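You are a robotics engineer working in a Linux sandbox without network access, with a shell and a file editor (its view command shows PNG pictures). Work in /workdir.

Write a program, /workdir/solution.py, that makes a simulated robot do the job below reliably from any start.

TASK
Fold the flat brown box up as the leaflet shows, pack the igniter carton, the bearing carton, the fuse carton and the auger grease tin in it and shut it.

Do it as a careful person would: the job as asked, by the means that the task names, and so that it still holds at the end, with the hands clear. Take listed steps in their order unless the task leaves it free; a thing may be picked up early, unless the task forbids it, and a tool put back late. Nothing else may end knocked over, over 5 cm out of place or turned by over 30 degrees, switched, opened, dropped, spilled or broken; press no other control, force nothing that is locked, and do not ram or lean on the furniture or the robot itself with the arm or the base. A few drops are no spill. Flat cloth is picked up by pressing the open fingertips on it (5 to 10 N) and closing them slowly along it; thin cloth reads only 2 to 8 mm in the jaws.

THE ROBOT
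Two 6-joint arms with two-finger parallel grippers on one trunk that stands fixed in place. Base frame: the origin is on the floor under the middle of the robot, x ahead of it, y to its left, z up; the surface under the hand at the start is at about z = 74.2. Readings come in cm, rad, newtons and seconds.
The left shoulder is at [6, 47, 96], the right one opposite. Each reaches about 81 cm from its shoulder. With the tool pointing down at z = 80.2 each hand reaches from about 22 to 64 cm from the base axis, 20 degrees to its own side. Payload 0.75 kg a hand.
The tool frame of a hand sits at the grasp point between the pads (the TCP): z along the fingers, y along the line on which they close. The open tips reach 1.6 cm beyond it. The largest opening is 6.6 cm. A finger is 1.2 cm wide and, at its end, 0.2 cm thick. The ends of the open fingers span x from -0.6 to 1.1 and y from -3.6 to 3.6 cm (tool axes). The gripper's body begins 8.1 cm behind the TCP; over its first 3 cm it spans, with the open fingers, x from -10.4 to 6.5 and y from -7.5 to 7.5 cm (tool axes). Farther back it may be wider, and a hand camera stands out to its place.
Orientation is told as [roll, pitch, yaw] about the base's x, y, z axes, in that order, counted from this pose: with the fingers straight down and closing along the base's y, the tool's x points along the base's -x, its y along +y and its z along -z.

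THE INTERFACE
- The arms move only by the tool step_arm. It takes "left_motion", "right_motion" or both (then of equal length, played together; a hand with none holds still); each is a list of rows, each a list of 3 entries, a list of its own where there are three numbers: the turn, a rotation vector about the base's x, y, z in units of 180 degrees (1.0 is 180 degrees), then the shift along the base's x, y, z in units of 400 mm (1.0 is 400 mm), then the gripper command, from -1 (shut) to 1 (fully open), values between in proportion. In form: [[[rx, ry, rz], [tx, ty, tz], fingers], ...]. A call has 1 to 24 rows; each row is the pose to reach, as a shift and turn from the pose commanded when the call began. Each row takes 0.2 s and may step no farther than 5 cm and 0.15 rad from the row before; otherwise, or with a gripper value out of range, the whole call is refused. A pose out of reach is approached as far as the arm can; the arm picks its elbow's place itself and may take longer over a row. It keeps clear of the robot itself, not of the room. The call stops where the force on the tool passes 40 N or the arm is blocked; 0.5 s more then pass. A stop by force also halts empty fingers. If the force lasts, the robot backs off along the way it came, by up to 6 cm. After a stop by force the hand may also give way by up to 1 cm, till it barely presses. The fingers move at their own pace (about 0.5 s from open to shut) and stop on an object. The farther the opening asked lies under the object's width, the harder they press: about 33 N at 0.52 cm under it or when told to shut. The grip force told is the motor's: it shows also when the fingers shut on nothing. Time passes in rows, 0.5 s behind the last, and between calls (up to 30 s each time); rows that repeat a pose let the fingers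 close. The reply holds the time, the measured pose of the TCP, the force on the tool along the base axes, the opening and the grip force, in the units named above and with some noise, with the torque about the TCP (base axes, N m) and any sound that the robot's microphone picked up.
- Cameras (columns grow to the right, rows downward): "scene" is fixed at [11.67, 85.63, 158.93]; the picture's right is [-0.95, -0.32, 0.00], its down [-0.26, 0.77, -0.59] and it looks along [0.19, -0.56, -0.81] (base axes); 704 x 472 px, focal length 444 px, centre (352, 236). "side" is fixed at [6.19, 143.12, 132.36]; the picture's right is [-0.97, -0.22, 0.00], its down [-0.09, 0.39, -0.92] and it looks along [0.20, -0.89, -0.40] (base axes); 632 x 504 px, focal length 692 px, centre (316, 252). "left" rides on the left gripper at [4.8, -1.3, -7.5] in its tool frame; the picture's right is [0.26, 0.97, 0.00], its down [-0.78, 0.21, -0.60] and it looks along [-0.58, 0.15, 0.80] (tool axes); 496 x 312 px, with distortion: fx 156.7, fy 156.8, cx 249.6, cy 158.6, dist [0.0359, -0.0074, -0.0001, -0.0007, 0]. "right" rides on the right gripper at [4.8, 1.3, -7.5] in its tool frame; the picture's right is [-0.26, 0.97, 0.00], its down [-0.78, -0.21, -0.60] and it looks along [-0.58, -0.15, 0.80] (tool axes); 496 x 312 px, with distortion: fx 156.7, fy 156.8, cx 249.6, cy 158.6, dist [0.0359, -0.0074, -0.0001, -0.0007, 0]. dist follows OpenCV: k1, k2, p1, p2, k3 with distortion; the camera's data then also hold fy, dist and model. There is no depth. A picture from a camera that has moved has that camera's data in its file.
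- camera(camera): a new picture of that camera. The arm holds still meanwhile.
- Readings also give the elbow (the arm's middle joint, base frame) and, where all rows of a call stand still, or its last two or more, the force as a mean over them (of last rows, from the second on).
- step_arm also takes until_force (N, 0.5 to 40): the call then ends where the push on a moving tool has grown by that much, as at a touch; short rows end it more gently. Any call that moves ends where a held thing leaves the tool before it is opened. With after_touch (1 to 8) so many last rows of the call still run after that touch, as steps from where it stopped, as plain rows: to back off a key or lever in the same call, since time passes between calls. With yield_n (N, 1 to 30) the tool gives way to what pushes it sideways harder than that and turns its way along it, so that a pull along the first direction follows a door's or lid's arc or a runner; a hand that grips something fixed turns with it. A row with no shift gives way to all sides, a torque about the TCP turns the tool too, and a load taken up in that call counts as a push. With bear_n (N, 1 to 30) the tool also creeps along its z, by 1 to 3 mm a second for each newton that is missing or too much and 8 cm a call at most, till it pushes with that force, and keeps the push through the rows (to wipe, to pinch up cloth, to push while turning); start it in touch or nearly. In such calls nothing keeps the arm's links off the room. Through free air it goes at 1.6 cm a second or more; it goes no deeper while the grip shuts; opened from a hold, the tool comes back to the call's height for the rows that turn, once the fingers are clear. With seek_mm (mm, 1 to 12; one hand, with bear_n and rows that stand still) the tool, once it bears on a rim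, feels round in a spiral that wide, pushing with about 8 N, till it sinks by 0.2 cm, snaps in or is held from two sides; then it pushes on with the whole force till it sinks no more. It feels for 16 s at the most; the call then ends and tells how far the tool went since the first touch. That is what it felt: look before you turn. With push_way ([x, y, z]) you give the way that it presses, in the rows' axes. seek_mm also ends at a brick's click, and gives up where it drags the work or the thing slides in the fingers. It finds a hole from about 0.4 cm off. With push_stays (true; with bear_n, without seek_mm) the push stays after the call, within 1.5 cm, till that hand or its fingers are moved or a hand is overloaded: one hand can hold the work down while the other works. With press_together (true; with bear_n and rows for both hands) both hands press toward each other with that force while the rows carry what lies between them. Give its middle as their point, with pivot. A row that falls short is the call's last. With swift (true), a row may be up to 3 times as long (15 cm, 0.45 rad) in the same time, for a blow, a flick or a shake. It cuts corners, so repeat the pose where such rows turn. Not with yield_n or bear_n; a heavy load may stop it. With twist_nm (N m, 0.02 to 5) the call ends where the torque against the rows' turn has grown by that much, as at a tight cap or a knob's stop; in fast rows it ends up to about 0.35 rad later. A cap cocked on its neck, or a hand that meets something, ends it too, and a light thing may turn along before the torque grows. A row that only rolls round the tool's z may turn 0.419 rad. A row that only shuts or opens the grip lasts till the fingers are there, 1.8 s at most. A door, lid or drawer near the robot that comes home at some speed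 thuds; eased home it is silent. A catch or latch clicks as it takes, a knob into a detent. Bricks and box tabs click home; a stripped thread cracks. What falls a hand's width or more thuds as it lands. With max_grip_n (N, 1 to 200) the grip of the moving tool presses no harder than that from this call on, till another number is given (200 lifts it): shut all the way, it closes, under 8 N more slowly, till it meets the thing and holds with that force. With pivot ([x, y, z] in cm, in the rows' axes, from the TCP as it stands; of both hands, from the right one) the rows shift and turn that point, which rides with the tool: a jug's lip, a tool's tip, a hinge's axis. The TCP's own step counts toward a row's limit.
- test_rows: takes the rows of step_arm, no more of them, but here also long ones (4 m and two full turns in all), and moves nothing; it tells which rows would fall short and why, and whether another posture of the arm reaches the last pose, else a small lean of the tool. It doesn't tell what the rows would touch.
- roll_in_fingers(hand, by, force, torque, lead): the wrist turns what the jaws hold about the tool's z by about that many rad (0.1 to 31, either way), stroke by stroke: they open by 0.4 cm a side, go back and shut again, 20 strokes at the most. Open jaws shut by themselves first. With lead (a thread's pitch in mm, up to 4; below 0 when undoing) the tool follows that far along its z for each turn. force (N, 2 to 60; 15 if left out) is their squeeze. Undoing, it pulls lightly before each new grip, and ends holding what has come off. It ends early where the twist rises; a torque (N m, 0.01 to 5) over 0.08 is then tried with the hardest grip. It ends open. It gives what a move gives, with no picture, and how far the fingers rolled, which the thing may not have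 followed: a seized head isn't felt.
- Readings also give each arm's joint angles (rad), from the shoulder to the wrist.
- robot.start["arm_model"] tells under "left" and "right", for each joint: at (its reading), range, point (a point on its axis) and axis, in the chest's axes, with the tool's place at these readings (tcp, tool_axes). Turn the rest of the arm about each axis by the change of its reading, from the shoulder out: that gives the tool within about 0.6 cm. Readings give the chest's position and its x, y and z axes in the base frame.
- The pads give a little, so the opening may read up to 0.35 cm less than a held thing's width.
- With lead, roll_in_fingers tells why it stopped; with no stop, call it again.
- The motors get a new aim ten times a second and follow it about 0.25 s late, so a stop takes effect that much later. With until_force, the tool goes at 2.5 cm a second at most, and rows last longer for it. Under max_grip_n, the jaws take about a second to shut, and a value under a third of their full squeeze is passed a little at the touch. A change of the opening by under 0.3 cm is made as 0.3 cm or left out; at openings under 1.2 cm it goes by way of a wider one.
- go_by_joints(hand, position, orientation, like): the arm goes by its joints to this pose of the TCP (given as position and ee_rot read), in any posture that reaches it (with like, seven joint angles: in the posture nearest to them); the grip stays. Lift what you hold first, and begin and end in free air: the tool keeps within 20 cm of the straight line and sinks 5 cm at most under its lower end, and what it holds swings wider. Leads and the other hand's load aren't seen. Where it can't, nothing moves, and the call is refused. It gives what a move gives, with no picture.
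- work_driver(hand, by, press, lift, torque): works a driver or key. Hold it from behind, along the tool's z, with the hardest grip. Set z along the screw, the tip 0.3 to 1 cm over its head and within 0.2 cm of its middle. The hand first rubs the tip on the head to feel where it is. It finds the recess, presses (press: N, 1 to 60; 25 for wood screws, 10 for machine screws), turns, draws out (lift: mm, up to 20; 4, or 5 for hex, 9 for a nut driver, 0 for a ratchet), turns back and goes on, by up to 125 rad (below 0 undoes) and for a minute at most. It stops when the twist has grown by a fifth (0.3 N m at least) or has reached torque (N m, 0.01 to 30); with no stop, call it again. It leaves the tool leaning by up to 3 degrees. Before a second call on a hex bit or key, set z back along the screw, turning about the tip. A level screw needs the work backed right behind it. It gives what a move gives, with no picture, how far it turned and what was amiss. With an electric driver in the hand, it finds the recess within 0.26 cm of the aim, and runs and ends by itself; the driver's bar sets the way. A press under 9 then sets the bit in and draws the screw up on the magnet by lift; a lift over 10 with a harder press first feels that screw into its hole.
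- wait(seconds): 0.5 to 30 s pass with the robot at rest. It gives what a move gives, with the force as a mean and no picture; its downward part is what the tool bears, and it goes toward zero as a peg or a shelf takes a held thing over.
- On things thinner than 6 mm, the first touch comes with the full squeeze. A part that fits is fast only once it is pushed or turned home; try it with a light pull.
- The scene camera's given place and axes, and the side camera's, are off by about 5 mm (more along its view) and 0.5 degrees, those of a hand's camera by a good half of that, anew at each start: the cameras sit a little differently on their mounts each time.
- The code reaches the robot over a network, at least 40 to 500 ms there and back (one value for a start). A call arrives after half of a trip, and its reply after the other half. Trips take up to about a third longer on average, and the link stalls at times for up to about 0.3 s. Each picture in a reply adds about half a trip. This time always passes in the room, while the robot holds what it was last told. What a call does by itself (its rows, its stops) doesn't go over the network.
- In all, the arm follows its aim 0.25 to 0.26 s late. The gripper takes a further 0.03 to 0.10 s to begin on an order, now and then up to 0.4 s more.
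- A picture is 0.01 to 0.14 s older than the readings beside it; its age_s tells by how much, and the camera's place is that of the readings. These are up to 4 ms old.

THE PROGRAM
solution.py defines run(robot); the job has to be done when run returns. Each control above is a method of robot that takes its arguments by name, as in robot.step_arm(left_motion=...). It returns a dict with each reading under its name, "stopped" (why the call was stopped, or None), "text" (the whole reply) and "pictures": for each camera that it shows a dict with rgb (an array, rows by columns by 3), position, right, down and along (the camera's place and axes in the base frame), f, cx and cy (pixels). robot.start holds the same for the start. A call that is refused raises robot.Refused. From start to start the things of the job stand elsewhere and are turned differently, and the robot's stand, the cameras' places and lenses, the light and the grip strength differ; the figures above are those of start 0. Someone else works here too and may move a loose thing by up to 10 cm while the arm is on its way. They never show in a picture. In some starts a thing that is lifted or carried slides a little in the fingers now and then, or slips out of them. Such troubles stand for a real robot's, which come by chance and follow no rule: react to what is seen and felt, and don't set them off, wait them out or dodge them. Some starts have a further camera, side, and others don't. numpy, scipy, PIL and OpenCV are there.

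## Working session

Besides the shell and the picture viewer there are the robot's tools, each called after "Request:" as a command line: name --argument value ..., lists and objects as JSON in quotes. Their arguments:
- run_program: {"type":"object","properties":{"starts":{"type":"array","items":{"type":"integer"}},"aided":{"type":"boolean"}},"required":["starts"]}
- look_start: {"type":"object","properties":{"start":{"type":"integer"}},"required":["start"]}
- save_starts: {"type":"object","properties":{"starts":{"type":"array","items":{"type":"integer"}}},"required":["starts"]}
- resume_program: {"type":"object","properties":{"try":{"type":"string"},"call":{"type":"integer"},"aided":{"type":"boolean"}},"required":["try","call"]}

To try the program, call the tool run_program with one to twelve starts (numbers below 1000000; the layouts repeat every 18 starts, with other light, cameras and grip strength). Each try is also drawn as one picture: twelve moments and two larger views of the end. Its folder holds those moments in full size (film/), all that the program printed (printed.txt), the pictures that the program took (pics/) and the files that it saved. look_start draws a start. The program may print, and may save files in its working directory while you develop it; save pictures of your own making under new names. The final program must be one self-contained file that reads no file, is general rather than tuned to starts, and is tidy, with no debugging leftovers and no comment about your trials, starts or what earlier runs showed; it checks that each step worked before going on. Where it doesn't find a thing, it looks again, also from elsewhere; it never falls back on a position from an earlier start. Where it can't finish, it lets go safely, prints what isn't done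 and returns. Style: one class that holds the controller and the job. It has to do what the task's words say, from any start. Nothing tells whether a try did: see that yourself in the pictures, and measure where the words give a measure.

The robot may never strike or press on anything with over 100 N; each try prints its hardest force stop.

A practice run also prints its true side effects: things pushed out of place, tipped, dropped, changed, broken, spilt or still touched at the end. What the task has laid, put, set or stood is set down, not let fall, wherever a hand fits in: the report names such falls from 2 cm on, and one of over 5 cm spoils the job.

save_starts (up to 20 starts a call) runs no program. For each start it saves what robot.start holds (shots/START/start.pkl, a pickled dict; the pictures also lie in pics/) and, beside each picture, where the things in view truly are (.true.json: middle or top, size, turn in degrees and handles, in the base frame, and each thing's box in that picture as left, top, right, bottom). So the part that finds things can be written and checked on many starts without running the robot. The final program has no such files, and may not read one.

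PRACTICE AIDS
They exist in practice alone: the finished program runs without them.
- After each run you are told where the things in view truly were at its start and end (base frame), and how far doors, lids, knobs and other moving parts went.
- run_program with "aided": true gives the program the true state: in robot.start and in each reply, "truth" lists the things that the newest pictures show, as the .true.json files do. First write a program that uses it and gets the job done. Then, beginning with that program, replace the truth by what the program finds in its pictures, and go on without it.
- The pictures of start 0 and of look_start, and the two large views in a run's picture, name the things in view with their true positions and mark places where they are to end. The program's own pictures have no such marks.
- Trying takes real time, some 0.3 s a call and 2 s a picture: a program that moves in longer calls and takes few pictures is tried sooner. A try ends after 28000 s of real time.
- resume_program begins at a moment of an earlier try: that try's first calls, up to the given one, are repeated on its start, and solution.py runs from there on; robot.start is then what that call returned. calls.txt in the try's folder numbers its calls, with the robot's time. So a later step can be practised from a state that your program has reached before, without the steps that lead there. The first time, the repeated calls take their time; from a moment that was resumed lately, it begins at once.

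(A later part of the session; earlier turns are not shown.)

```bash
cd /workdir && cat src/0_head.py src/1_arms.py
```

```text
import re
from types import SimpleNamespace

import cv2
import numpy as np
from scipy.linalg import block_diag

HANDS = ('left', 'right')
X, Y, Z = np.eye(3)
JOINTS = [0, 1, 3, 4, 5, 6]
STIFFNESS = np.array([180., 280, 280, 60, 110, 20])
OPEN = 6.6
TABLE = 74.2
CARD = 0.3
GOODS_GRIP = 9
FIRM = 10.5
TIN = 'auger grease tin'
# Length, width and height of each thing to pack, and the length and width of its label or lid.
GOODS = {'igniter carton': (11.0, 3.2, 2.2, 10.0, 2.7), 'bearing carton': (4.6, 4.6, 2.0, 4.1, 3.6),
         'fuse carton': (6.2, 3.8, 2.0, 5.8, 3.2), TIN: (4.8, 4.8, 2.1, 4.8, 4.8)}


def vec(*a):
    return np.array(a, float)


def unit(v):
    return np.asarray(v, float) / np.linalg.norm(v)


def turn(rotvec):
    return cv2.Rodrigues(np.asarray(rotvec, float))[0]


def rotvec(R):
    return cv2.Rodrigues(R)[0].ravel()


def rot(axis, degrees):
    return turn(unit(axis) * np.radians(degrees))


def cs(degrees):
    return np.cos(np.radians(degrees)), np.sin(np.radians(degrees))


def tool(yaw, lean_y=0, lean_x=0):
    """Fingers down and turned by yaw, then swung to point toward +y, then toward +x."""
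    return rot(Y, -lean_x) @ rot(X, lean_y) @ rot(Z, yaw) @ np.diag([-1., 1, -1])


def mirrored(half):
    return half + [(-u, v) for u, v in half[::-1]]


def blank():
    """The blank's panels: name, parent, a point on the crease, the way out from it, and the outline."""
    panels = [('floor', None, (0, 0), (0, 0), mirrored([(10.15, -9.15), (10.15, 9.15)])),
              ('front', 'floor', (0, -9.15), (0, -1), mirrored([(10.3, -14.05), (10.3, -9.15)])),
              ('rim', 'front', (0, -14.05), (0, -1), mirrored([(9.85, -14.73), (9.85, -14.05)])),
              ('inner', 'rim', (0, -14.73), (0, -1), mirrored([(3.8, -19.3), (4.05, -19.6), (7.25, -19.6), (7.5, -19.3), (9.53, -19.3), (9.85, -14.73)])),
              ('back', 'floor', (0, 9.15), (0, 1), mirrored([(10.3, 9.15), (10.3, 14.09)])),
              ('lid', 'back', (0, 14.09), (0, 1), mirrored([(9.67, 14.09), (9.67, 31.4)])),
              ('flap', 'lid', (0, 31.4), (0, 1), mirrored([(9.1, 31.4), (8.1, 35.4)]))]
    for m, end in ((1, 'far '), (-1, 'near ')):
        for name, parent, crease, way, outline in (
                ('side', 'floor', (10.15, 0), (1, 0), [(10.15, -8.8), (15.08, -8.8), (15.08, 8.8), (10.15, 8.8)]),
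                ('front ear', end + 'side', (0, -8.8), (0, -1), [(10.45, -8.8), (10.45, -14.7), (13.85, -14.7), (14.87, -12.85), (14.87, -8.8)]),
                ('back ear', end + 'side', (0, 8.8), (0, 1), [(10.45, 8.8), (14.87, 8.8), (14.87, 12.7), (13.85, 14.53), (10.45, 14.53)]),
                ('wing', 'lid', (9.67, 0), (1, 0), [(9.67, 14.6), (11, 15.2), (12.5, 16.9), (13.8, 19.3), (13.8, 29.1), (9.67, 30.7)])):
            panels.append((end + name, parent, np.multiply(crease, (m, 1)), np.multiply(way, (m, 1)), np.multiply(outline, (m, 1))[::m]))
    return panels


PANELS = blank()
STATE = ['x', 'y', 'yaw'] + [panel[0] for panel in PANELS[1:]]


class Trouble(Exception):
    """A step cannot be done."""


class Part:
    def __init__(self, robot):
        self.robot = robot
        self.reply = robot.start
        self.arms = {hand: self.new_arm(hand) for hand in HANDS}
        self.carrying, self.clicks, self.latched = False, 0, False
        self.cameras = {}
        for name, picture in robot.start['pictures'].items():
            self.cameras[name] = self.new_camera(name, picture)
        self.error_doubt = np.diag(np.concatenate([camera.doubt for camera in self.cameras.values()]) ** 2)
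        self.errors = np.zeros(len(self.error_doubt))
        outlines = [self.outline(np.array(panel[4], float)) for panel in PANELS]
        self.owner = np.concatenate([[i] * len(points) for i, points in enumerate(outlines)])
        self.plain = np.vstack(outlines)
        self.box, self.doubt = np.zeros(len(STATE)), np.zeros(len(STATE))
        self.goods = {}
class Part:
    # ---------------------------------------------------------------- arm model
    def new_arm(self, hand):
        model = self.robot.start['arm_model'][hand]
        chest = np.array(self.robot.start['chest position'])
        u, _, vt = np.linalg.svd(np.array(model['tool_axes']).T)
        arm = SimpleNamespace(
            hand=hand, zero=np.array(model['at'])[JOINTS], limits=np.array(model['range'])[JOINTS],
            points=np.array(model['point'])[JOINTS] + chest, axes=np.array([unit(model['axis'][j]) for j in JOINTS]),
            tcp=np.array(model['tcp']) + chest, tool=u @ vt, offset=np.zeros(6), shift=np.zeros(3),
            slack=np.zeros(6), bias=np.zeros(6), push=np.zeros(3), touch=np.zeros(3), grip=OPEN,
            doubt=np.diag(np.r_[[.5] * 3, [.02] * 3, np.radians([.15, .5, .4, .2, .2, .2])] ** 2))
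        self.read(arm)
        p, R = self.forward(arm, arm.q)[:2]
        arm.aim, arm.goal = (p + Z, R), arm.q
        return arm

    def read(self, arm):
        arm.q = np.array(self.reply[arm.hand + '_joint angles'])[JOINTS]
        arm.force = np.array(self.reply[arm.hand + '_ft_force'])
        arm.width = self.reply[arm.hand + '_grip_width']

    def forward(self, arm, q):
        """Tool position, tool axes and Jacobian at these joint angles."""
        R, t, axes, points = np.eye(3), np.zeros(3), [], []
        for axis, point, angle in zip(arm.axes, arm.points, q - arm.zero):
            axes.append(R @ axis)
            points.append(R @ point + t)
            Q = turn(axis * angle)
            t, R = t + R @ (point - Q @ point), R @ Q
        p = R @ arm.tcp + t
        return p, R @ arm.tool, np.vstack([np.cross(axes, p - np.array(points)).T, np.array(axes).T])

    def inverse(self, arm, p, R, q):
        """Joint angles near q for a tool pose, and what is left of the error in cm."""
        weight = vec(1, 1, 1, 20, 20, 20)
        for _ in range(80):
            P, Q, J = self.forward(arm, q)
            error = weight * np.r_[p - P, rotvec(R @ Q.T)]
            if np.abs(error).max() < 2e-3:
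                break
            J = J * weight[:, None]
            step = np.linalg.solve(J.T @ J + 0.05 * np.eye(6), J.T @ error)
            q = q + step * min(1, 0.3 / np.abs(step).max())
        return q, np.abs(error).max()

    def true_pose(self, arm, q=None):
        p, R, _ = self.forward(arm, (arm.q if q is None else q) + arm.offset)
        return p + arm.shift, R

    def joints_for(self, arm, p, R, near=None):
        """Motor angles that put the real tool at a pose, or None where that is out of reach."""
        if near is None:
            wrist = p - 20 * R[:, 2] - arm.points[1]
            seed = vec(np.arctan2(wrist[1], wrist[0]) * np.sign(arm.axes[0, 2]), 0.5, 1.2, 0, 1.4, 0)
            twist = self.forward(arm, seed)[1].T @ R
            seed[5] = np.arctan2(twist[1, 0], twist[0, 0]) * np.sign(arm.axes[5] @ arm.tool[:, 2])
        else:
            seed = near + arm.offset
        q, error = self.inverse(arm, p - arm.shift, R, seed)
        q = q - arm.offset
        if near is None:
            q[5] = (q[5] + np.pi) % (2 * np.pi) - np.pi
        inside = np.all((q > arm.limits[:, 0] + 0.03) & (q < arm.limits[:, 1] - 0.03))
        return q if inside and error < 0.05 and q[2] > 0.3 and q[4] > 0.12 else None

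    def lag(self, arm, q):
        """How far the motors' aim has to lead the joints, for gravity and friction."""
        p, R, _ = self.forward(arm, q)
        out = [np.hypot(*(p - back * R[:, 2] - arm.points[1])[:2]) for back in (20, 11)]
        load = 2.75 * np.sin(q[1] + 0.197) + 0.043 * out[0] + 0.093 * out[1]
        friction = vec(.15, .13 * load, .48, .18, .22, .17)
        return arm.bias + np.radians(vec(0, -.15 * load, -.3, 0, .1, 0) + arm.slack * friction)

    def learn(self, arm, moved):
        """Kalman update of the commanded pose and the joints' sag from a stop in free air."""
        aimed = self.inverse(arm, *arm.aim, arm.q)[0]
        _, R, J = self.forward(arm, aimed)
        J[3:] = R.T @ J[3:]
        H = np.hstack([-np.linalg.inv(J), np.eye(6)])
        noise = np.radians([.1, .25, .25, .2, .2, .2]) * np.where(moved, 1, [2, 6, 3, 2, 2, 2])
        P = arm.doubt + np.diag(np.r_[[.02] * 3, [.0005] * 3, np.radians([.05, .15, .15, .1, .1, .1])] ** 2)
        gain = P @ H.T @ np.linalg.inv(H @ P @ H.T + np.diag(noise ** 2))
        change = gain @ (aimed - arm.q - self.lag(arm, arm.q))
        arm.doubt = (np.eye(12) - gain @ H) @ P
        arm.aim = (arm.aim[0] + change[:3], arm.aim[1] @ turn(change[3:6]))
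        arm.bias = arm.bias + change[6:]

    # ---------------------------------------------------------------- moving
    def waypoint(self, point, R, grip=None, push=(0, 0, 0), touch=1.6 * Z):
        """The hand's point touch, by default that between its fingertips, at a point in the box's frame."""
        R = self.axes @ R
        return SimpleNamespace(p=self.origin + self.axes @ vec(*point) - R @ touch, R=R, touch=touch, grip=grip,
                               push=self.axes @ vec(*push), q=None)

    def spot(self, point, R, side=None, width=0., grip=None, push=(0, 0, 0)):
        """A waypoint for the lowest corner of a fingertip; side names the finger by the way in which it lies."""
        y = 0 if side is None else np.sign(R[:, 1] @ side) * width / 2
        return self.waypoint(point, R, grip, push, vec(-0.6 * np.clip(R[2, 0] * 10, -1, 1), y, 1.6))

    def grasp(self, point, along, across, grip=None, push=(0, 0, 0)):
        """A waypoint by the way that the fingers point and the way that they close."""
        z = unit(along)
        y = unit(across - z * (across @ z))
        return self.waypoint(point, np.column_stack([np.cross(y, z), y, z]), grip, push)

    def here(self, hand, shift=(0, 0, 0), grip=None):
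        """A waypoint at the hand's present goal, shifted along the base axes, with no push."""
        arm = self.arms[hand]
        p, R = self.true_pose(arm, arm.goal)
        return SimpleNamespace(p=p + shift, R=R, touch=arm.touch, grip=grip, push=np.zeros(3), q=None)

    def plan(self, ways, step, swing):
        """Joint angles, grip, push and contact point of each hand for each row."""
        rows = {h: [] for h in ways}
        state = {h: (self.arms[h].goal, self.arms[h].grip, self.arms[h].push, self.arms[h].touch) for h in ways}
        for i in range(max(map(len, ways.values()))):
            ends = {h: way[min(i, len(way) - 1)] for h, way in ways.items()}
            starts = {h: self.true_pose(self.arms[h], state[h][0]) for h in ways}
            count = 1
            for h, end in ends.items():
                angle = np.linalg.norm(rotvec(end.R @ starts[h][1].T))
                if end.q is not None:
                    angle = max(angle, np.abs(end.q - state[h][0]).max())
                count = max(count, int(max(np.linalg.norm(end.p - starts[h][0]) / step, angle / swing)) + 1)
            for h, end in ends.items():
                (q0, grip, push, touch), (p, R) = state[h], starts[h]
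                q, w = q0, rotvec(end.R @ R.T)
                for f in np.arange(1, count + 1) / count:
                    if end.q is not None:
                        q = q0 + f * (end.q - q0)
                    else:
                        Q = turn(w * f) @ R
                        tip = (1 - f) * (p + R @ end.touch) + f * (end.p + end.R @ end.touch)
                        q = self.joints_for(self.arms[h], tip - Q @ end.touch, Q, q)
                    if q is None:
                        raise Trouble(f'the {h} hand cannot reach {end.p.round(1)}')
                    rows[h].append((q, grip if end.grip is None else end.grip, push + f * (end.push - push), end.touch))
                state[h] = rows[h][-1]
        return rows

    def wind_up(self, arm):
        """How far each joint yields under the arm's push."""
        _, R, J = self.forward(arm, arm.goal + arm.offset)
        return J.T @ np.r_[arm.push, np.cross(R @ arm.touch, arm.push)] / 100 / STIFFNESS

    def motor_angles(self, arm):
        """Where the motors have to aim for the arm to stand at its goal and exert its push."""
        return arm.goal + self.lag(arm, arm.goal) + self.wind_up(arm)

    def aim_for(self, arm, q, grip, push, touch):
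        """The next row. Friction is made up for along a joint's motion, or along a firm push where it hardly moves."""
        step = q - arm.goal
        arm.goal, arm.grip, arm.push, arm.touch = q, grip, push, touch
        arm.slack = np.clip(arm.slack + step / 0.002, -1, 1)
        if np.linalg.norm(push) > FIRM:
            arm.slack = np.where(np.abs(step) < 0.012, np.clip(self.wind_up(arm) / 0.005, -1, 1), arm.slack)
        return self.forward(arm, self.motor_angles(arm))[:2] + (grip,)

    def move(self, left=None, right=None, step=3., swing=0.12, dwell=1, free=(), **options):
        """Play waypoints on one or both hands. Hands named in free end in free air."""
        ways = {h: w if isinstance(w, list) else [w] for h, w in zip(HANDS, (left, right)) if w is not None}
        plan = self.plan(ways, step, swing)
        arms = [self.arms[h] for h in ways]
        before = [arm.q for arm in arms]
        aims = [[self.aim_for(arm, *row) for row in plan[arm.hand] + plan[arm.hand][-1:] * dwell] for arm in arms]
        self.play([dict(zip(ways, row)) for row in zip(*aims)], options)
        for arm, q in zip(arms, before):
            if arm.hand in free:
                self.learn(arm, (np.abs(arm.slack) > 0.99) & ((arm.q - q) * arm.slack > 0.004))
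                arm.goal = arm.q

    def play(self, aims, options):
        """Send aims to the motors. Card that merely shifts between the jaws doesn't end the motion."""
        while aims:
            rows, last = [], {h: self.arms[h].aim for h in aims[0]}
            for i, row in enumerate(aims):
                gaps = {h: (row[h][0] - p, rotvec(row[h][1] @ R.T)) for h, (p, R, *_) in last.items()}
                count = 1 + int(max(max(np.linalg.norm(d) / 4.9, np.linalg.norm(w) / 0.147) for d, w in gaps.values()))
                rows += [(i + int(f == 1), {h: (last[h][0] + f * d, turn(f * w) @ last[h][1], row[h][2])
                                            for h, (d, w) in gaps.items()}) for f in np.arange(1, count + 1) / count]
                last = row
            rows = rows[:24]
            motions = {}
            for h in last:
                p0, R0 = self.arms[h].aim
                motions[h + '_motion'] = [[(rotvec(R @ R0.T) / np.pi).tolist(), ((p - p0) / 40).tolist(),
                                           float(np.clip(grip / 3.3 - 1, -1, 1))] for p, R, grip in (r[h] for _, r in rows)]
            text = self.call('step_arm', **motions, **options)['text']
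            slipped = re.search(r'stopped in row (\d+).*held thing left', text)
            short = [float(cm) + 15 * float(rad) for cm, rad in re.findall(r'short by ([\d.]+) cm and ([\d.]+) rad', text)]
            if self.reply['stopped']:
                for arm in self.arms.values():
                    arm.aim = self.forward(arm, arm.q)[:2]
                    arm.doubt[:6, :6] += np.diag([.05] * 3 + [.0001] * 3)
                if not slipped or self.carrying:
                    for arm in self.arms.values():
                        arm.goal, arm.push = arm.q, np.zeros(3)
                    raise Trouble(self.reply['stopped'])
                idle = {h: (*self.forward(arm, self.motor_angles(arm))[:2], arm.grip) for h, arm in self.arms.items()}
                aims = [{**idle, **row} for row in aims[max(0, rows[int(slipped[1]) - 1][0] - 1):]]
                continue
            for h, (p, R, _) in rows[-1][1].items():
                self.arms[h].aim = (p, R)
                self.arms[h].doubt[:6, :6] += bool(short) * np.diag([1.] * 3 + [.001] * 3)
            if max(short, default=0) > 1.5:
                for h in last:
                    self.arms[h].goal, self.arms[h].push = self.arms[h].q, np.zeros(3)
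                raise Trouble('a hand fell short of its aim')
            aims = aims[rows[-1][0]:]

    def call(self, name, **arguments):
        self.reply = getattr(self.robot, name)(**arguments)
        self.clicks += str(self.reply.get('heard')).count('click')
        if 'left_joint angles' in self.reply:
            for arm in self.arms.values():
                self.read(arm)
        return self.reply

    def raised(self, way, rise, grip=None):
        return SimpleNamespace(**{**vars(way), 'p': way.p + rise * Z, 'push': np.zeros(3), 'grip': grip, 'q': None})

    def travel(self, left=None, right=None, height=9., **options):
        """Rise till the fingertips are height over the table, swing over and sink to the waypoints."""
        ways = {}
        for hand, way in zip(HANDS, (left, right)):
            if way is not None:
                now, level = self.here(hand), TABLE + height + 1.6
                over = self.raised(way, max(0, level - way.p[2]), way.grip)
                over.q = self.joints_for(self.arms[hand], over.p, over.R)
                if over.q is None:
                    raise Trouble(f'the {hand} hand cannot reach {over.p.round(1)}')
                ways[hand] = [self.raised(now, max(0, level - now.p[2])), over, way]
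        self.move(**ways, step=4, swing=0.14, free=list(ways), **options)

    def approach(self, ways, gaps=(4, 1.5, 0.6), height=9., **options):
        """Come to just over the waypoints that ways() gives, in stages that each correct the aim, with a look on the way."""
        for _ in range(4):
            before = ways()
            self.travel(**{h: self.raised(w, gaps[0], w.grip) for h, w in before.items()}, height=height, **options)
            self.look(glance=True)
            if all(np.linalg.norm(w.p - before[h].p) < 1.2 for h, w in ways().items()):
                break
        for gap in gaps[1:]:
            self.move(**{h: self.raised(w, gap) for h, w in ways().items()}, free=list(before))

    def tip(self, hand):
        """Where a hand's point of contact is, in the box's frame."""
        p, R = self.true_pose(self.arms[hand])
        return self.axes.T @ (p + R @ self.arms[hand].touch - self.origin)

    def bear(self, **ways):
        """Set fingertips down softly, then push as the waypoints say from where they came to rest."""
        self.move(**{h: SimpleNamespace(**{**vars(w), 'push': 6 * unit(w.push)}) for h, w in ways.items()})
        for hand, way in ways.items():
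            way.p = self.origin + self.axes @ self.tip(hand) - way.R @ way.touch - 0.03 * Z
        self.move(**ways)
```

```bash
cd /workdir && cat src/2_sight.py
```

```text
class Part:
    # ---------------------------------------------------------------- cameras
    def new_camera(self, name, picture):
        """A camera's mount, and which of the errors to be measured are its own and its arm's."""
        arm = self.arms.get(name)
        p, R = self.forward(arm, arm.q)[:2] if arm else (np.zeros(3), np.eye(3))
        u, _, vt = np.linalg.svd(np.column_stack([picture[k] for k in ('right', 'down', 'along')]))
        doubt = np.r_[[.7] * 3, np.radians([.6] * 3)]
        if arm:
            doubt = np.r_[doubt / 2, [.15] * 3, np.radians([1.5, 1, 1, 3, 2, 3])]
        first = sum(len(camera.doubt) for camera in self.cameras.values())
        return SimpleNamespace(name=name, arm=arm, place=R.T @ (picture['position'] - p), axes=R.T @ u @ vt,
                               doubt=doubt, errors=first + np.arange(len(doubt)))

    def new_view(self, name, picture):
        """A picture without distortion. Its sign is 1 on card, -1 off it and 0 where that can't be told."""
        K = np.array([[picture['f'], 0, picture['cx'] - .5], [0, picture.get('fy', picture['f']), picture['cy'] - .5], Z])
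        rgb = picture['rgb'].astype(np.float32)
        if 'dist' in picture:
            rgb = cv2.undistort(rgb, K, np.array(picture['dist'], float))
        rgb = cv2.GaussianBlur(rgb, (0, 0), 0.8)
        red, green, blue = np.log(rgb + 8).transpose(2, 0, 1)
        a, b, light = red - green, green - blue, rgb.max(2)
        card = (light > 40) & (b > 0.13) & (b < 0.8) & (a > 0.03) & (a < b + 0.1)
        other = ~card & (a + b < 0.2) & (light > np.where(a + b < -0.12, 45, 85))
        camera = self.cameras[name]
        return SimpleNamespace(camera=camera, q=camera.arm.q if camera.arm else None, K=K, rgb=rgb, nudge=np.zeros(6),
                               warmth=rgb[..., 0] - rgb[..., 2], sign=card.astype(np.float32) - other)

    def views(self, *names):
        return [self.new_view(name, self.call('camera', camera=name)['pictures'][name]) for name in names or self.cameras]

    def view_pose(self, view, change=0):
        camera, error = view.camera, self.errors[view.camera.errors] + change
        p, R = camera.place + error[:3], turn(error[3:6]) @ camera.axes
        if camera.arm:
            P, Q, _ = self.forward(camera.arm, view.q + error[9:])
            p, R = P + error[6:9] + Q @ p, Q @ R
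        return p + R @ view.nudge[:3], R @ turn(view.nudge[3:])

    def project(self, view, points, pose=None):
        p, R = pose or self.view_pose(view)
        seen = (points - p) @ R @ view.K.T
        return seen[..., :2] / np.maximum(seen[..., 2:], 0.5), seen[..., 2]

    def from_above(self, view, image, centre, half, height, cell):
        """What a picture shows on a level square about centre, and where each cell of it is."""
        steps = np.arange(-half, half + cell / 2, cell)
        x, y = np.meshgrid(centre[0] + steps, centre[1] + steps)
        pixels, depth = self.project(view, np.dstack([x, y, np.full_like(x, TABLE + height)]))
        pixels[depth < 1] = -9
        return cv2.remap(image, pixels.astype(np.float32), None, cv2.INTER_LINEAR), np.dstack([x, y])

    # ---------------------------------------------------------------- the box's model
    @property
    def origin(self):
        return vec(*self.box[:2], TABLE)

    @property
    def axes(self):
        return rot(Z, self.box[2])

    def angle(self, name):
        return self.box[STATE.index(name)]

    def expect(self, name, value, doubt):
        self.box[STATE.index(name)], self.doubt[STATE.index(name)] = value, doubt

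    def outline(self, corners):
        """Points along a panel's edges: u, v, the edge's direction and whether it is clear of the corners."""
        points = []
        for a, b in zip(corners, np.roll(corners, -1, 0)):
            steps = np.linspace(0, 1, int(np.linalg.norm(b - a) / 0.55) + 2)[:-1]
            points += [(*(a + s * (b - a)), *unit(b - a), s > 0) for s in steps]
        return np.array(points)

    def shape(self, box):
        """Where the edge points of all panels are in the room, and their panels' axes."""
        frames = {'floor': (rot(Z, box[2]), vec(box[0], box[1], TABLE + CARD / 2))}
        for (name, parent, crease, way, _), angle in zip(PANELS[1:], box[3:]):
            (R, t), Q, crease = frames[parent], rot(vec(way[1], -way[0], 0), angle), vec(*crease, 0)
            frames[name] = R @ Q, t + R @ (crease - Q @ crease)
        R, t = (np.array(part)[self.owner] for part in zip(*frames.values()))
        return t + R[:, :, 0] * self.plain[:, :1] + R[:, :, 1] * self.plain[:, 1:2], R

    def silhouette(self, view, points, R, pose=None):
        pixels, depth = self.project(view, points[:, None] + vec(-.5, .5)[:, None] * CARD * R[:, None, :, 2], pose)
        mask = np.zeros(view.sign.shape, np.uint8)
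        pixels, ahead = np.round(pixels * 4).astype(np.int32), depth.min(1) > 0.5
        for i in range(len(PANELS)):
            corners = pixels[ahead & (self.owner == i)].reshape(-1, 2)
            if len(corners):
                cv2.fillConvexPoly(mask, cv2.convexHull(corners), 1, shift=2)
        return mask

    def edges(self, view, points, R, reach):
        """Match the model's silhouette to card edges within reach pixels.

        Gives the matched points' numbers, their offsets to the card's face, and slopes whose product with
        a point in the camera's axes is its distance from its edge in pixels. Notes in the view which points
        the picture bears out (1) or gainsays (-1)."""
        pose = self.view_pose(view)
        along = R[:, :, 0] * self.plain[:, 2:3] + R[:, :, 1] * self.plain[:, 3:4]
        out = np.cross(along, points - pose[0])
        out *= np.sign(np.sum(out * np.cross(along, R[:, :, 2]), 1))[:, None]
        face = CARD / 2 * np.sign(np.sum(out * R[:, :, 2], 1))[:, None] * R[:, :, 2]
        pixels, depth = self.project(view, points + face, pose)
        normal = (out @ pose[1])[:, :2]
        normal /= np.linalg.norm(normal, axis=1, keepdims=True) + 1e-9

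        def profile(image, steps, border=0):
            at = (pixels[:, None] + steps[:, None] * normal[:, None]).astype(np.float32)
            return cv2.remap(image, at, None, cv2.INTER_LINEAR, borderValue=border)

        exposed = profile(self.silhouette(view, points, R, pose), vec(2, 4, 6), 1).max(1) == 0
        exposed &= (depth > 3) & (self.plain[:, 4] > 0)
        steps = np.arange(-reach - 4, reach + 4.1, 0.5)
        warmth, sign = profile(view.warmth, steps), profile(view.sign, steps)
        inside, outside = profile(view.sign, vec(-3, 3)).T
        view.verdict = exposed * np.where(inside * outside < -0.8, np.sign(inside), -1. * (inside * outside > 0.8))
        drop = warmth[:, 7:-9] - warmth[:, 9:-7]
        peak = np.zeros(drop.shape, bool)
        peak[:, 1:-1] = (drop[:, 1:-1] >= drop[:, :-2]) & (drop[:, 1:-1] > drop[:, 2:])
        peak &= (sign[:, 3:-13] > .9) & (sign[:, 14:-2] < -.9) & (sign[:, 16:] < -.9)
        score = drop * peak / (1 + (steps[8:-8] / reach) ** 2)
        which = np.flatnonzero(exposed & (score.max(1) > 3))
        best = score[which].argmax(1)
        before, top, after = (drop[which, best + k] for k in (-1, 0, 1))
        offset = steps[8:-8][best] + (before - after) / (before - 2 * top + after) / 4 - 0.15
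        found = pixels[which] + offset[:, None] * normal[which]
        lines = np.column_stack([normal[which], -np.sum(normal[which] * found, 1)])
        return which, face[which], lines @ view.K / depth[which, None]

    def adjust(self, views, expected, reaches, tune):
        """Fit the box's state, and with tune the cameras' and arms' errors too, to the edges in views."""
        free = np.flatnonzero(self.doubt)
        tuned = slice(len(free), len(free) + len(self.errors))
        firmness = block_diag(np.diag(self.doubt[free] ** -2), np.linalg.inv(self.error_doubt),
                              *[np.diag(np.r_[[.06] * 3, [.002] * 3] ** -2)] * len(views))
        prior = np.r_[expected[free], self.errors, np.zeros(6 * len(views))]
        for reach in reaches:
            points, R = self.shape(self.box)
            moves = np.array([self.shape(self.box + .01 * e)[0] - points for e in np.eye(len(STATE))[free]]) / .01
            rows, gaps = [], []
            for i, view in enumerate(views):
                which, face, slopes = self.edges(view, points, R, reach)
                p, Q = self.view_pose(view)
                seen = (points[which] + face - p) @ Q
                J, twist = np.zeros((len(which), len(prior))), -np.hstack([slopes, np.cross(seen, slopes)])
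                J[:, :len(free)] = np.sum(moves[:, which] * (slopes @ Q.T), 2).T
                for k, change in zip(view.camera.errors, 1e-4 * np.eye(len(view.camera.errors))) if tune else ():
                    moved, turned = self.view_pose(view, change)
                    J[:, tuned.start + k] = twist @ np.r_[(moved - p) @ Q, rotvec(Q.T @ turned)] / 1e-4
                J[:, tuned.stop + 6 * i:][:, :6] = twist
                rows.append(J)
                gaps.append(np.sum(slopes * seen, 1))
            J, gap = np.vstack(rows), np.concatenate(gaps)
            now = np.concatenate([self.box[free], self.errors] + [view.nudge for view in views])
            step = np.zeros(len(now))
            for scale in reach / vec(2, 4, 6, 6):
                weight = 0.25 / (scale ** 2 + (gap + J @ step) ** 2)
                spread = np.linalg.inv((J.T * weight) @ J + firmness)
                step = -spread @ (J.T @ (weight * gap) + firmness @ (now - prior))
            now += step
            self.box[free], self.errors = now[:len(free)], now[tuned]
            for view, nudge in zip(views, now[tuned.stop:].reshape(-1, 6)):
                view.nudge = nudge
        self.doubt[free] = np.sqrt(np.diag(spread))[:len(free)]
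        self.error_doubt = (spread + spread.T)[tuned, tuned] / 2
        for hand, arm in self.arms.items():
            arm.shift, arm.offset = np.split(self.errors[self.cameras[hand].errors[6:]], [3])

    def slide_into_place(self, views, expected):
        """Search the state in coarse steps for the silhouette that covers most card and least else."""
        poses = [self.view_pose(view) for view in views]
        free = np.flatnonzero(self.doubt > np.r_[.7, .7, [3] * (len(STATE) - 2)])

        def worth(box):
            points, R = self.shape(box)
            cover = sum(cv2.sumElems(v.sign * self.silhouette(v, points, R, pose))[0] for v, pose in zip(views, poses))
            return cover - 40 * np.sum(((box - expected)[free] / self.doubt[free]) ** 2)

        ways = list(np.diag(self.doubt)[free])
        for a, b in (('back', 'lid'), ('front', 'inner')):
            if STATE.index(a) in free and STATE.index(b) in free:
                ways.append(self.doubt[STATE.index(a)] * (np.equal(STATE, a) - 1.25 * np.equal(STATE, b)))
        best = worth(self.box)
        for size in (1, 1, .5, .5, .25, .25, .12, .12):
            for way in ways:
                trials = [self.box + size * k * way for k in (-2, -1, 1, 2)]
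                worths = [worth(box) for box in trials]
                if max(worths) > best:
                    best, self.box = max(worths), trials[np.argmax(worths)]

    def borne_out(self, views, *names):
        """The share of the silhouette (of the named panels) that the pictures confirm."""
        mine = np.isin(self.owner, [i for i, panel in enumerate(PANELS) if panel[0] in names or not names])
        verdicts = np.array([view.verdict[mine] for view in views])
        return np.sum(verdicts > 0) / (np.sum(verdicts != 0) + 3)

    def fit(self, views, tune=False):
        """Bring the box's state up to date. Where it isn't near its place, search more widely."""
        expected, doubt, errors = self.box.copy(), self.doubt.copy(), (self.errors, self.error_doubt)
        doubt[3:] = np.where(doubt[3:] > 0, np.hypot(doubt[3:], 2), 0)
        for off in (vec(1, 1, 3), vec(5, 5, 12)):
            self.box, self.doubt = expected.copy(), np.r_[np.maximum(doubt[:3], off), doubt[3:]]
            self.slide_into_place(views, expected)
            self.adjust(views, expected, (12, 8, 5, 3, 3), tune)
            if self.borne_out(views) > 0.7:
                return True
            self.errors, self.error_doubt = errors
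            for view in views:
                view.nudge = np.zeros(6)
        self.doubt = np.maximum(self.doubt, doubt)
        return False

    def find_blank(self, views):
        """Search the whole table for the flat blank, and take a first measure of the arms' errors on it."""
        signs, places = zip(*(self.from_above(view, view.sign, (40, 20), 60, CARD, 1.) for view in views))
        best = (-np.inf,)
        for yaw in range(-180, 180, 4):
            pattern = np.zeros((81, 81), np.float32)
            for panel in PANELS:
                cv2.fillPoly(pattern, [np.round(np.array(panel[4]) @ rot(Z, yaw)[:2, :2].T + 40).astype(np.int32)], 1)
            pattern = 1.5 * pattern - 0.5 * cv2.dilate(pattern, np.ones((7, 7)))
            _, score, _, (column, row) = cv2.minMaxLoc(cv2.filter2D(sum(signs), -1, pattern, borderType=cv2.BORDER_CONSTANT))
            best = max(best, (score, *places[0][row, column], yaw))
        self.box[:3], self.doubt[:3] = best[1:], (4, 4, 8)
        self.adjust(views, self.box.copy(), (26, 22, 18, 14, 10, 7, 5, 3, 3), True)
        return self.borne_out(views) > 0.7

    # ---------------------------------------------------------------- seeing the goods and the table
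    def sightings(self, view, name, centre, half, rise):
        """Misfit, x, y and yaw of white labels with a carton's size and rim colour, or of the tin's green lid."""
        height, size, cell = GOODS[name][2], GOODS[name][3:], 0.12
        rgb, places = self.from_above(view, view.rgb, centre, half, rise + height, cell)
        red, green, blue = rgb.transpose(2, 0, 1)
        image = cv2.morphologyEx(green - np.maximum(red, blue) if name == TIN else rgb.min(2), cv2.MORPH_CLOSE, np.ones((5, 5)))
        for level in range(12, 70, 6) if name == TIN else range(90, 250, 10):
            for contour in cv2.findContours((image > level).astype(np.uint8), cv2.RETR_EXTERNAL, cv2.CHAIN_APPROX_NONE)[0]:
                middle, sides, yaw = cv2.minAreaRect(contour)
                if min(sides) * cell < 1.5:
                    continue
                full = cv2.contourArea(contour) / np.prod(sides)
                misfit = np.abs(np.sort(sides)[::-1] * cell - size).sum() + 4 * abs(full - (0.785 if name == TIN else 0.95))
                ring = np.round(middle + (contour[:, 0] - middle) * 1.12).astype(int).clip(0, len(rgb) - 1)
                r, g, b = np.median(rgb[ring[:, 1], ring[:, 0]], 0)
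                rimmed = {'igniter carton': r > 1.12 * g, 'bearing carton': b > 1.04 * r, 'fuse carton': g > 1.1 * b and r < 1.3 * g}
                if misfit < 1.1 and rimmed.get(name, True):
                    yield (misfit, *(places[0, 0] + cell * np.array(middle)), yaw + 90 * (sides[1] > sides[0]))

    def find_good(self, views, name, centre, half, rise=0.):
        """Where a thing lies (x, y, yaw) by the view that shows it best, or None."""
        found = [(misfit + np.linalg.norm(self.view_pose(view)[0] - (x, y, TABLE)) / 40, x, y, yaw)
                 for view in views for misfit, x, y, yaw in self.sightings(view, name, centre, half, rise)]
        return np.array(min(found)[1:]) if found else None

    def map_table(self, views):
        """Note the outlines of the table's top and of the leaflet's foot."""
        top, paper = 0, 0
        for view in views:
            rgb, places = self.from_above(view, view.rgb, (45, 0), 60, 0, 0.5)
            red, green, blue = rgb.transpose(2, 0, 1)
            top += 1 * ((blue > 1.08 * red) & (blue > 1.02 * green) & (blue > 60))
            paper += 1 * ((red > 0.97 * blue) & (red < 1.3 * blue) & (red > 120))

        def hull(mask):
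            mask = cv2.morphologyEx(mask.astype(np.uint8), cv2.MORPH_OPEN, np.ones((7, 7)))
            contours = cv2.findContours(mask, cv2.RETR_EXTERNAL, cv2.CHAIN_APPROX_SIMPLE)[0]
            column, row = cv2.convexHull(max(contours, key=cv2.contourArea, default=np.int32([[[-1, -1]]])))[:, 0].T
            return places[row, column].astype(np.float32)

        self.table = hull(top > 1)
        self.leaflet = hull((paper > top) & (places[..., 0] > 42) & (places[..., 1] > -20) & (places[..., 1] < 55))

    def inside(self, polygon, points):
        """How far each point lies inside a polygon."""
        return np.array([cv2.pointPolygonTest(np.float32(polygon), (float(p[0]), float(p[1])), True) for p in points])
```

```bash
cd /workdir && cat src/3_goods.py
```

```text
class Part:
    # ---------------------------------------------------------------- looking about
    def aloft(self, x, y, height, yaw, lean_y=0, lean_x=0):
        """A waypoint for open fingertips, in the base frame."""
        R = tool(yaw, lean_y, lean_x)
        return SimpleNamespace(p=vec(x, y, TABLE + height) - 1.6 * R[:, 2], R=R, touch=1.6 * Z, grip=OPEN, push=np.zeros(3), q=None)

    def survey(self):
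        """Find the blank, the goods and the table's top, and measure the arms' errors."""
        views = [self.new_view(name, picture) for name, picture in self.robot.start['pictures'].items()]
        for left, right in (((33, 24, 25, 0, 0, 5), (33, -18, 25, 0, 0, 5)), ((37, 30, 23, -90, -10), (38, -32, 23, 90)),
                            ((36, 20, 22, 60, -20, 5), (38, -13, 22, 90, 12)), ((30, 22, 22, -40, 10, 10), (33, -4, 21, -30, 30, 5))):
            self.travel(self.aloft(*left), self.aloft(*right))
            views += self.views(*HANDS)
        if not self.find_blank(views):
            raise Trouble('the flat box is not to be seen')
        self.map_table(views)
        for name in GOODS:
            self.goods[name] = self.find_good(views, name, (42, -15), 36)

    def look(self, *hands, tune=False, glance=False):
        """Fit the box's state to new pictures, taken with the named hands high over it."""
        for u, v, height in ((0, 0, 22), (4, 4, 26), (-4, -2, 24)):
            places = {'left': (self.box[0] + u, self.box[1] + 15 + v, height, 0, -15),
                      'right': (self.box[0] + u - 1, min(self.box[1] - 12 - v, -3), height, 0, 20)}
            if hands:
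                self.travel(**{hand: self.aloft(min(places[hand][0], 41), *places[hand][1:]) for hand in hands})
            if self.fit(self.views(*('scene', *HANDS) * glance), tune):
                return
            glance = False
        raise Trouble('the box does not look as it should')

    def calibrate(self):
        """Measure the arms' errors on the flat blank, in postures like those of the work."""
        views = []
        for left, right in (((33, 26, 12, -90, -30), (33, -8, 12, 90, 28)), ((39, 20, 13, 90, -12), (40, -8, 11, 0, 30, 10)),
                            ((33, 30, 14, 0, -25), (32, -1, 13, -90, 10)), ((35, 20, 12, -60, -50), (34, -6, 12, 20, 50)),
                            ((34, 34, 15, 150, 5, 15), (35, -6, 16, 150, 5, 15))):
            self.travel(self.aloft(*left), self.aloft(*right))
            views += self.views(*HANDS)
        self.fit(views, tune=True)

    # ---------------------------------------------------------------- handling the goods
    def footprint(self, name, pose):
        length, width = GOODS[name][:2]
        corners = [vec(*cs(a)) * length / 2 for a in range(0, 360, 30)] if name == TIN else np.array(
            mirrored([(length / 2, -width / 2), (length / 2, width / 2)]))
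        return pose[:2] + corners @ rot(Z, pose[2])[:2, :2].T

    def gap_between(self, a, b):
        def rim(corners):
            return np.vstack([np.linspace(p, q, 5) for p, q in zip(corners, np.roll(corners, 1, 0))])
        return -max(self.inside(a, rim(b)).max(), self.inside(b, rim(a)).max())

    def hand_points(self, way, width):
        """Points on the outside of a hand's fingers, rail and cameras."""
        points = [(x * (0.6 + 0.32 * s), y * (width / 2 + out * (0.2 + 0.36 * s)), s)
                  for s in (0, 1, 2, 3, 4, 5, 7) for x in (-1, 0, 1) for y in (-1, 1) for out in (0, 1)]
        points += [(x, y, 9.3) for x in (-3, 3) for y in (-7.5, 0, 7.5)]
        points += [(x, y, s) for x, s in ((6.5, 8.5), (-7, 9.7), (-11.5, 11), (-11.5, 15)) for y in (-2.5, 2.5)]
        return way.p + (np.array(points) * (1, 1, -1) + 1.6 * Z) @ way.R.T

    def has_room(self, way, width, name):
        """Whether a hand there is clear of the robot's stand, the leaflet, the box and the other goods."""
        points = self.hand_points(way, width)
        height = points[:, 2] - TABLE
        if np.any((points[:, 0] < 19.5) & (points[:, 0] * 2 < 50 - height) & (height > 3) & (height < 11)):
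            return False
        if np.any(self.inside(self.leaflet, points) > 0.33 * height - 1) or height[84:].min() < 3:
            return False
        for other, pose in self.goods.items():
            if other != name and pose is not None and self.inside(self.footprint(other, pose), points[height < 2.5]).max() > -0.35:
                return False
        edges = self.shape(self.box)[0]
        edges = edges[edges[:, 2] > TABLE + 2]
        return not np.any((np.linalg.norm(edges[:, None, :2] - points[:, :2], axis=2) < 0.6) & (edges[:, None, 2] > points[:, 2] - 0.5))

    def hold_on(self, pose, rise, twist, lean, tilt=0):
        """The hand's pose about a thing that lies at pose, rise over the table."""
        R = rot(Z, pose[2] + twist) @ tool(0, tilt, lean)
        p = vec(*pose[:2], TABLE + rise + 0.55 + 0.6 * abs(cs(lean)[1]) + 0.8 * cs(lean)[0] + abs(tilt) / 40) - 0.8 * R[:, 2]
        return SimpleNamespace(p=p, R=R, touch=1.6 * Z, grip=None, push=np.zeros(3), q=None)

    def holds(self, hand, name, pose, rise, slack, leans=(0, 12, -12, 22, -22, 32, -32, 40, -40), tilt=0):
        """Ways for a hand to hold a thing that lies at pose: twist, lean, tilt and joint angles, the best first."""
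        length, width = GOODS[name][:2]
        arm = self.arms[hand]
        for lean in leans:
            found = []
            for twist in range(0, 360, 20 if name == TIN else 90 if length == width else 180):
                way = self.hold_on(pose, rise, twist, lean, tilt)
                if np.hypot(*(way.p - 20 * way.R[:, 2] - arm.points[1])[:2]) > 55.5:
                    continue
                q = self.joints_for(arm, way.p, way.R)
                if q is not None and abs(q[5]) < 2.8 and q[4] > 0.3 and self.has_room(way, min(OPEN, width + slack), name):
                    found.append((abs(q[5]) + 2 * abs(q[3]), twist, lean, tilt, q))
            yield from (hold[1:] for hold in sorted(found, key=lambda hold: hold[0]))

    def takes(self, hand, name):
        """The holds on a thing where it lies; with the jaws aslant only if there is no other way."""
        pose = self.goods[name]
        for tilts in ((0,), (12, -12), (20, -20)):
            found = [hold for tilt in tilts for hold in self.holds(hand, name, pose, self.rise_at(pose), 2, tilt=tilt)]
            if found:
                return found
        return []

    def plan_transfer(self, hand, name, targets, rise):
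        """Holds at the thing and at the first of targets that it can be brought to, or None."""
        takes = self.takes(hand, name)
        leans = list(dict.fromkeys(take[1] for take in takes))
        for target in targets if takes else ():
            for twist, lean, _, q in self.holds(hand, name, target, rise, 0.9, leans):
                take = min((take for take in takes if take[1] == lean), key=lambda take: abs(take[3][5] - q[5]))
                return SimpleNamespace(hand=hand, take=take[:3], target=target, place=self.hold_on(target, rise, twist, lean))

    def rise_at(self, pose):
        u, v = self.axes[:2, :2].T @ (pose[:2] - self.box[:2])
        return CARD if abs(u) < 10 and abs(v) < 9 else 0.

    def search_good(self, name):
        """Look for a thing from one place after another."""
        for place in ((36, -22, 24, 90, 5), (36, -8, 24, 90, 25), (38, -34, 24, 90, -5), (42, -18, 22, 0, 10, 20), (30, -18, 22, 0, 5)):
            self.travel(right=self.aloft(*place))
            self.goods[name] = self.find_good(self.views('right'), name, (42, -12), 38)
            if self.goods[name] is not None:
                return
        raise Trouble(f'the {name} is not to be seen')

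    def transfer(self, name, choose, height):
        """Pick a thing up and set it down where choose(name) plans to, passing height over the table."""
        width = GOODS[name][1]
        for _ in range(4):
            if self.goods[name] is None:
                self.search_good(name)
            plan, before = choose(name), self.goods[name]
            hand = plan.hand
            take = self.hold_on(before, 0, *plan.take)
            take.p = take.p - 8.5 * take.R[:, 2]
            self.travel(**{hand: self.raised(take, 0, OPEN)}, height=height, max_grip_n=GOODS_GRIP)
            now = self.goods[name] = self.find_good(self.views(hand), name, before, 17, self.rise_at(before))
            if now is None:
                continue
            turned = 0 if name == TIN else (now[2] - before[2] + 45) % 90 - 45
            if np.linalg.norm(now[:2] - before[:2]) < 1.2 and abs(turned) < 8:
                break
        else:
            raise Trouble(f'the {name} cannot be got hold of')
        take = self.hold_on(np.r_[now[:2], before[2] + turned], self.rise_at(now), *plan.take)
        self.move(**{hand: self.raised(take, 2.6, min(OPEN, width + 2))}, free=[hand])
        self.move(**{hand: take}, step=1.5, free=[hand])
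        self.move(**{hand: self.raised(take, 0, 0)}, dwell=7)
        self.goods[name], self.carrying = None, True
        try:
            if abs(self.arms[hand].width - width) > 0.6:
                raise Trouble(f'the {name} is not between the fingers')
            self.travel(**{hand: self.raised(plan.place, 1.2)}, height=height)
            self.move(**{hand: self.raised(plan.place, -0.1)}, step=0.5)
        finally:
            self.carrying = False
        self.move(**{hand: self.raised(plan.place, 0, min(OPEN, width + 0.9))}, dwell=3)
        self.move(**{hand: self.raised(plan.place, 4)}, step=1.5)
        away = self.raised(plan.place, 9, OPEN)
        self.move(**{hand: [self.raised(plan.place, 7), away]}, free=[hand])
        self.goods[name] = self.find_good(self.views(hand), name, plan.target, 12, self.rise_at(plan.target))

    def in_the_way(self, name, pose):
        return self.footprint(name, pose)[:, 1].max() > self.free_line or np.hypot(pose[0] - 6, pose[1] + 47) > 55

    def free_places(self, name, places):
        for gap in (2.4, 1.0):
            for place in places:
                corners = self.footprint(name, place)
                if self.inside(self.table, corners).min() > 0.8 and self.inside(self.leaflet, corners).max() < -3 and all(
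                        self.gap_between(corners, self.footprint(other, pose)) > gap
                        for other, pose in self.goods.items() if other != name and pose is not None):
                    yield place

    def plan_parking(self, name):
        """Plan to set a thing aside; out of the right hand's reach, the left turns it and brings it nearer."""
        yaws = (0, 90) if GOODS[name][0] > GOODS[name][1] else (0,)
        places = [vec(x, y, yaw) for x in range(27, 57) for y in np.arange(-40, -19., 1.) for yaw in yaws]
        places = [p for p in places if not self.in_the_way(name, p + 0.7 * Y)]
        places.sort(key=lambda p: p[0] - (GOODS[name][0] > 10) * 4 * (p[2] == 0) + 0.6 * abs(p[1] + 23))
        plan = self.plan_transfer('right', name, self.free_places(name, places), 0)
        if plan is None and not self.takes('right', name):
            places = [vec(x, y, 55) for x in range(28, 46, 2) for y in range(-4, 10, 2)]
            edges = self.shape(self.box)[0]
            places = [p for p in sorted(places, key=lambda p: p[0] + p[1]) if self.inside(self.footprint(name, p), edges[::3]).max() < -0.7]
            plan = self.plan_transfer('left', name, self.free_places(name, places), 0)
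        if plan is None:
            raise Trouble(f'the {name} cannot be set aside')
        return plan

    def clear_the_table(self):
        """Set aside whatever lies where the box will be folded."""
        for _ in range(10):
            for name in GOODS:
                if self.goods[name] is None:
                    self.search_good(name)
            names = sorted((name for name in GOODS if self.in_the_way(name, self.goods[name])), key=lambda name: self.goods[name][1])
            if not names:
                return
            try:
                self.transfer(names[0], self.plan_parking, 4.5)
            except Trouble:
                self.back_off()
            if self.arms['left'].grip and self.here('left').p[2] < TABLE + 16:
                self.travel(left=self.aloft(33, 24, 20, 0))
        raise Trouble('the table could not be cleared')

    def back_off(self):
        """Let go and lift both hands clear."""
        self.move(*(self.here(hand, grip=min(OPEN, self.arms[hand].width + 1.5)) for hand in HANDS), dwell=3)
        self.move(*(self.here(hand, -6 * self.here(hand).R[:, 2] + 2 * Z) for hand in HANDS), free=HANDS)
```

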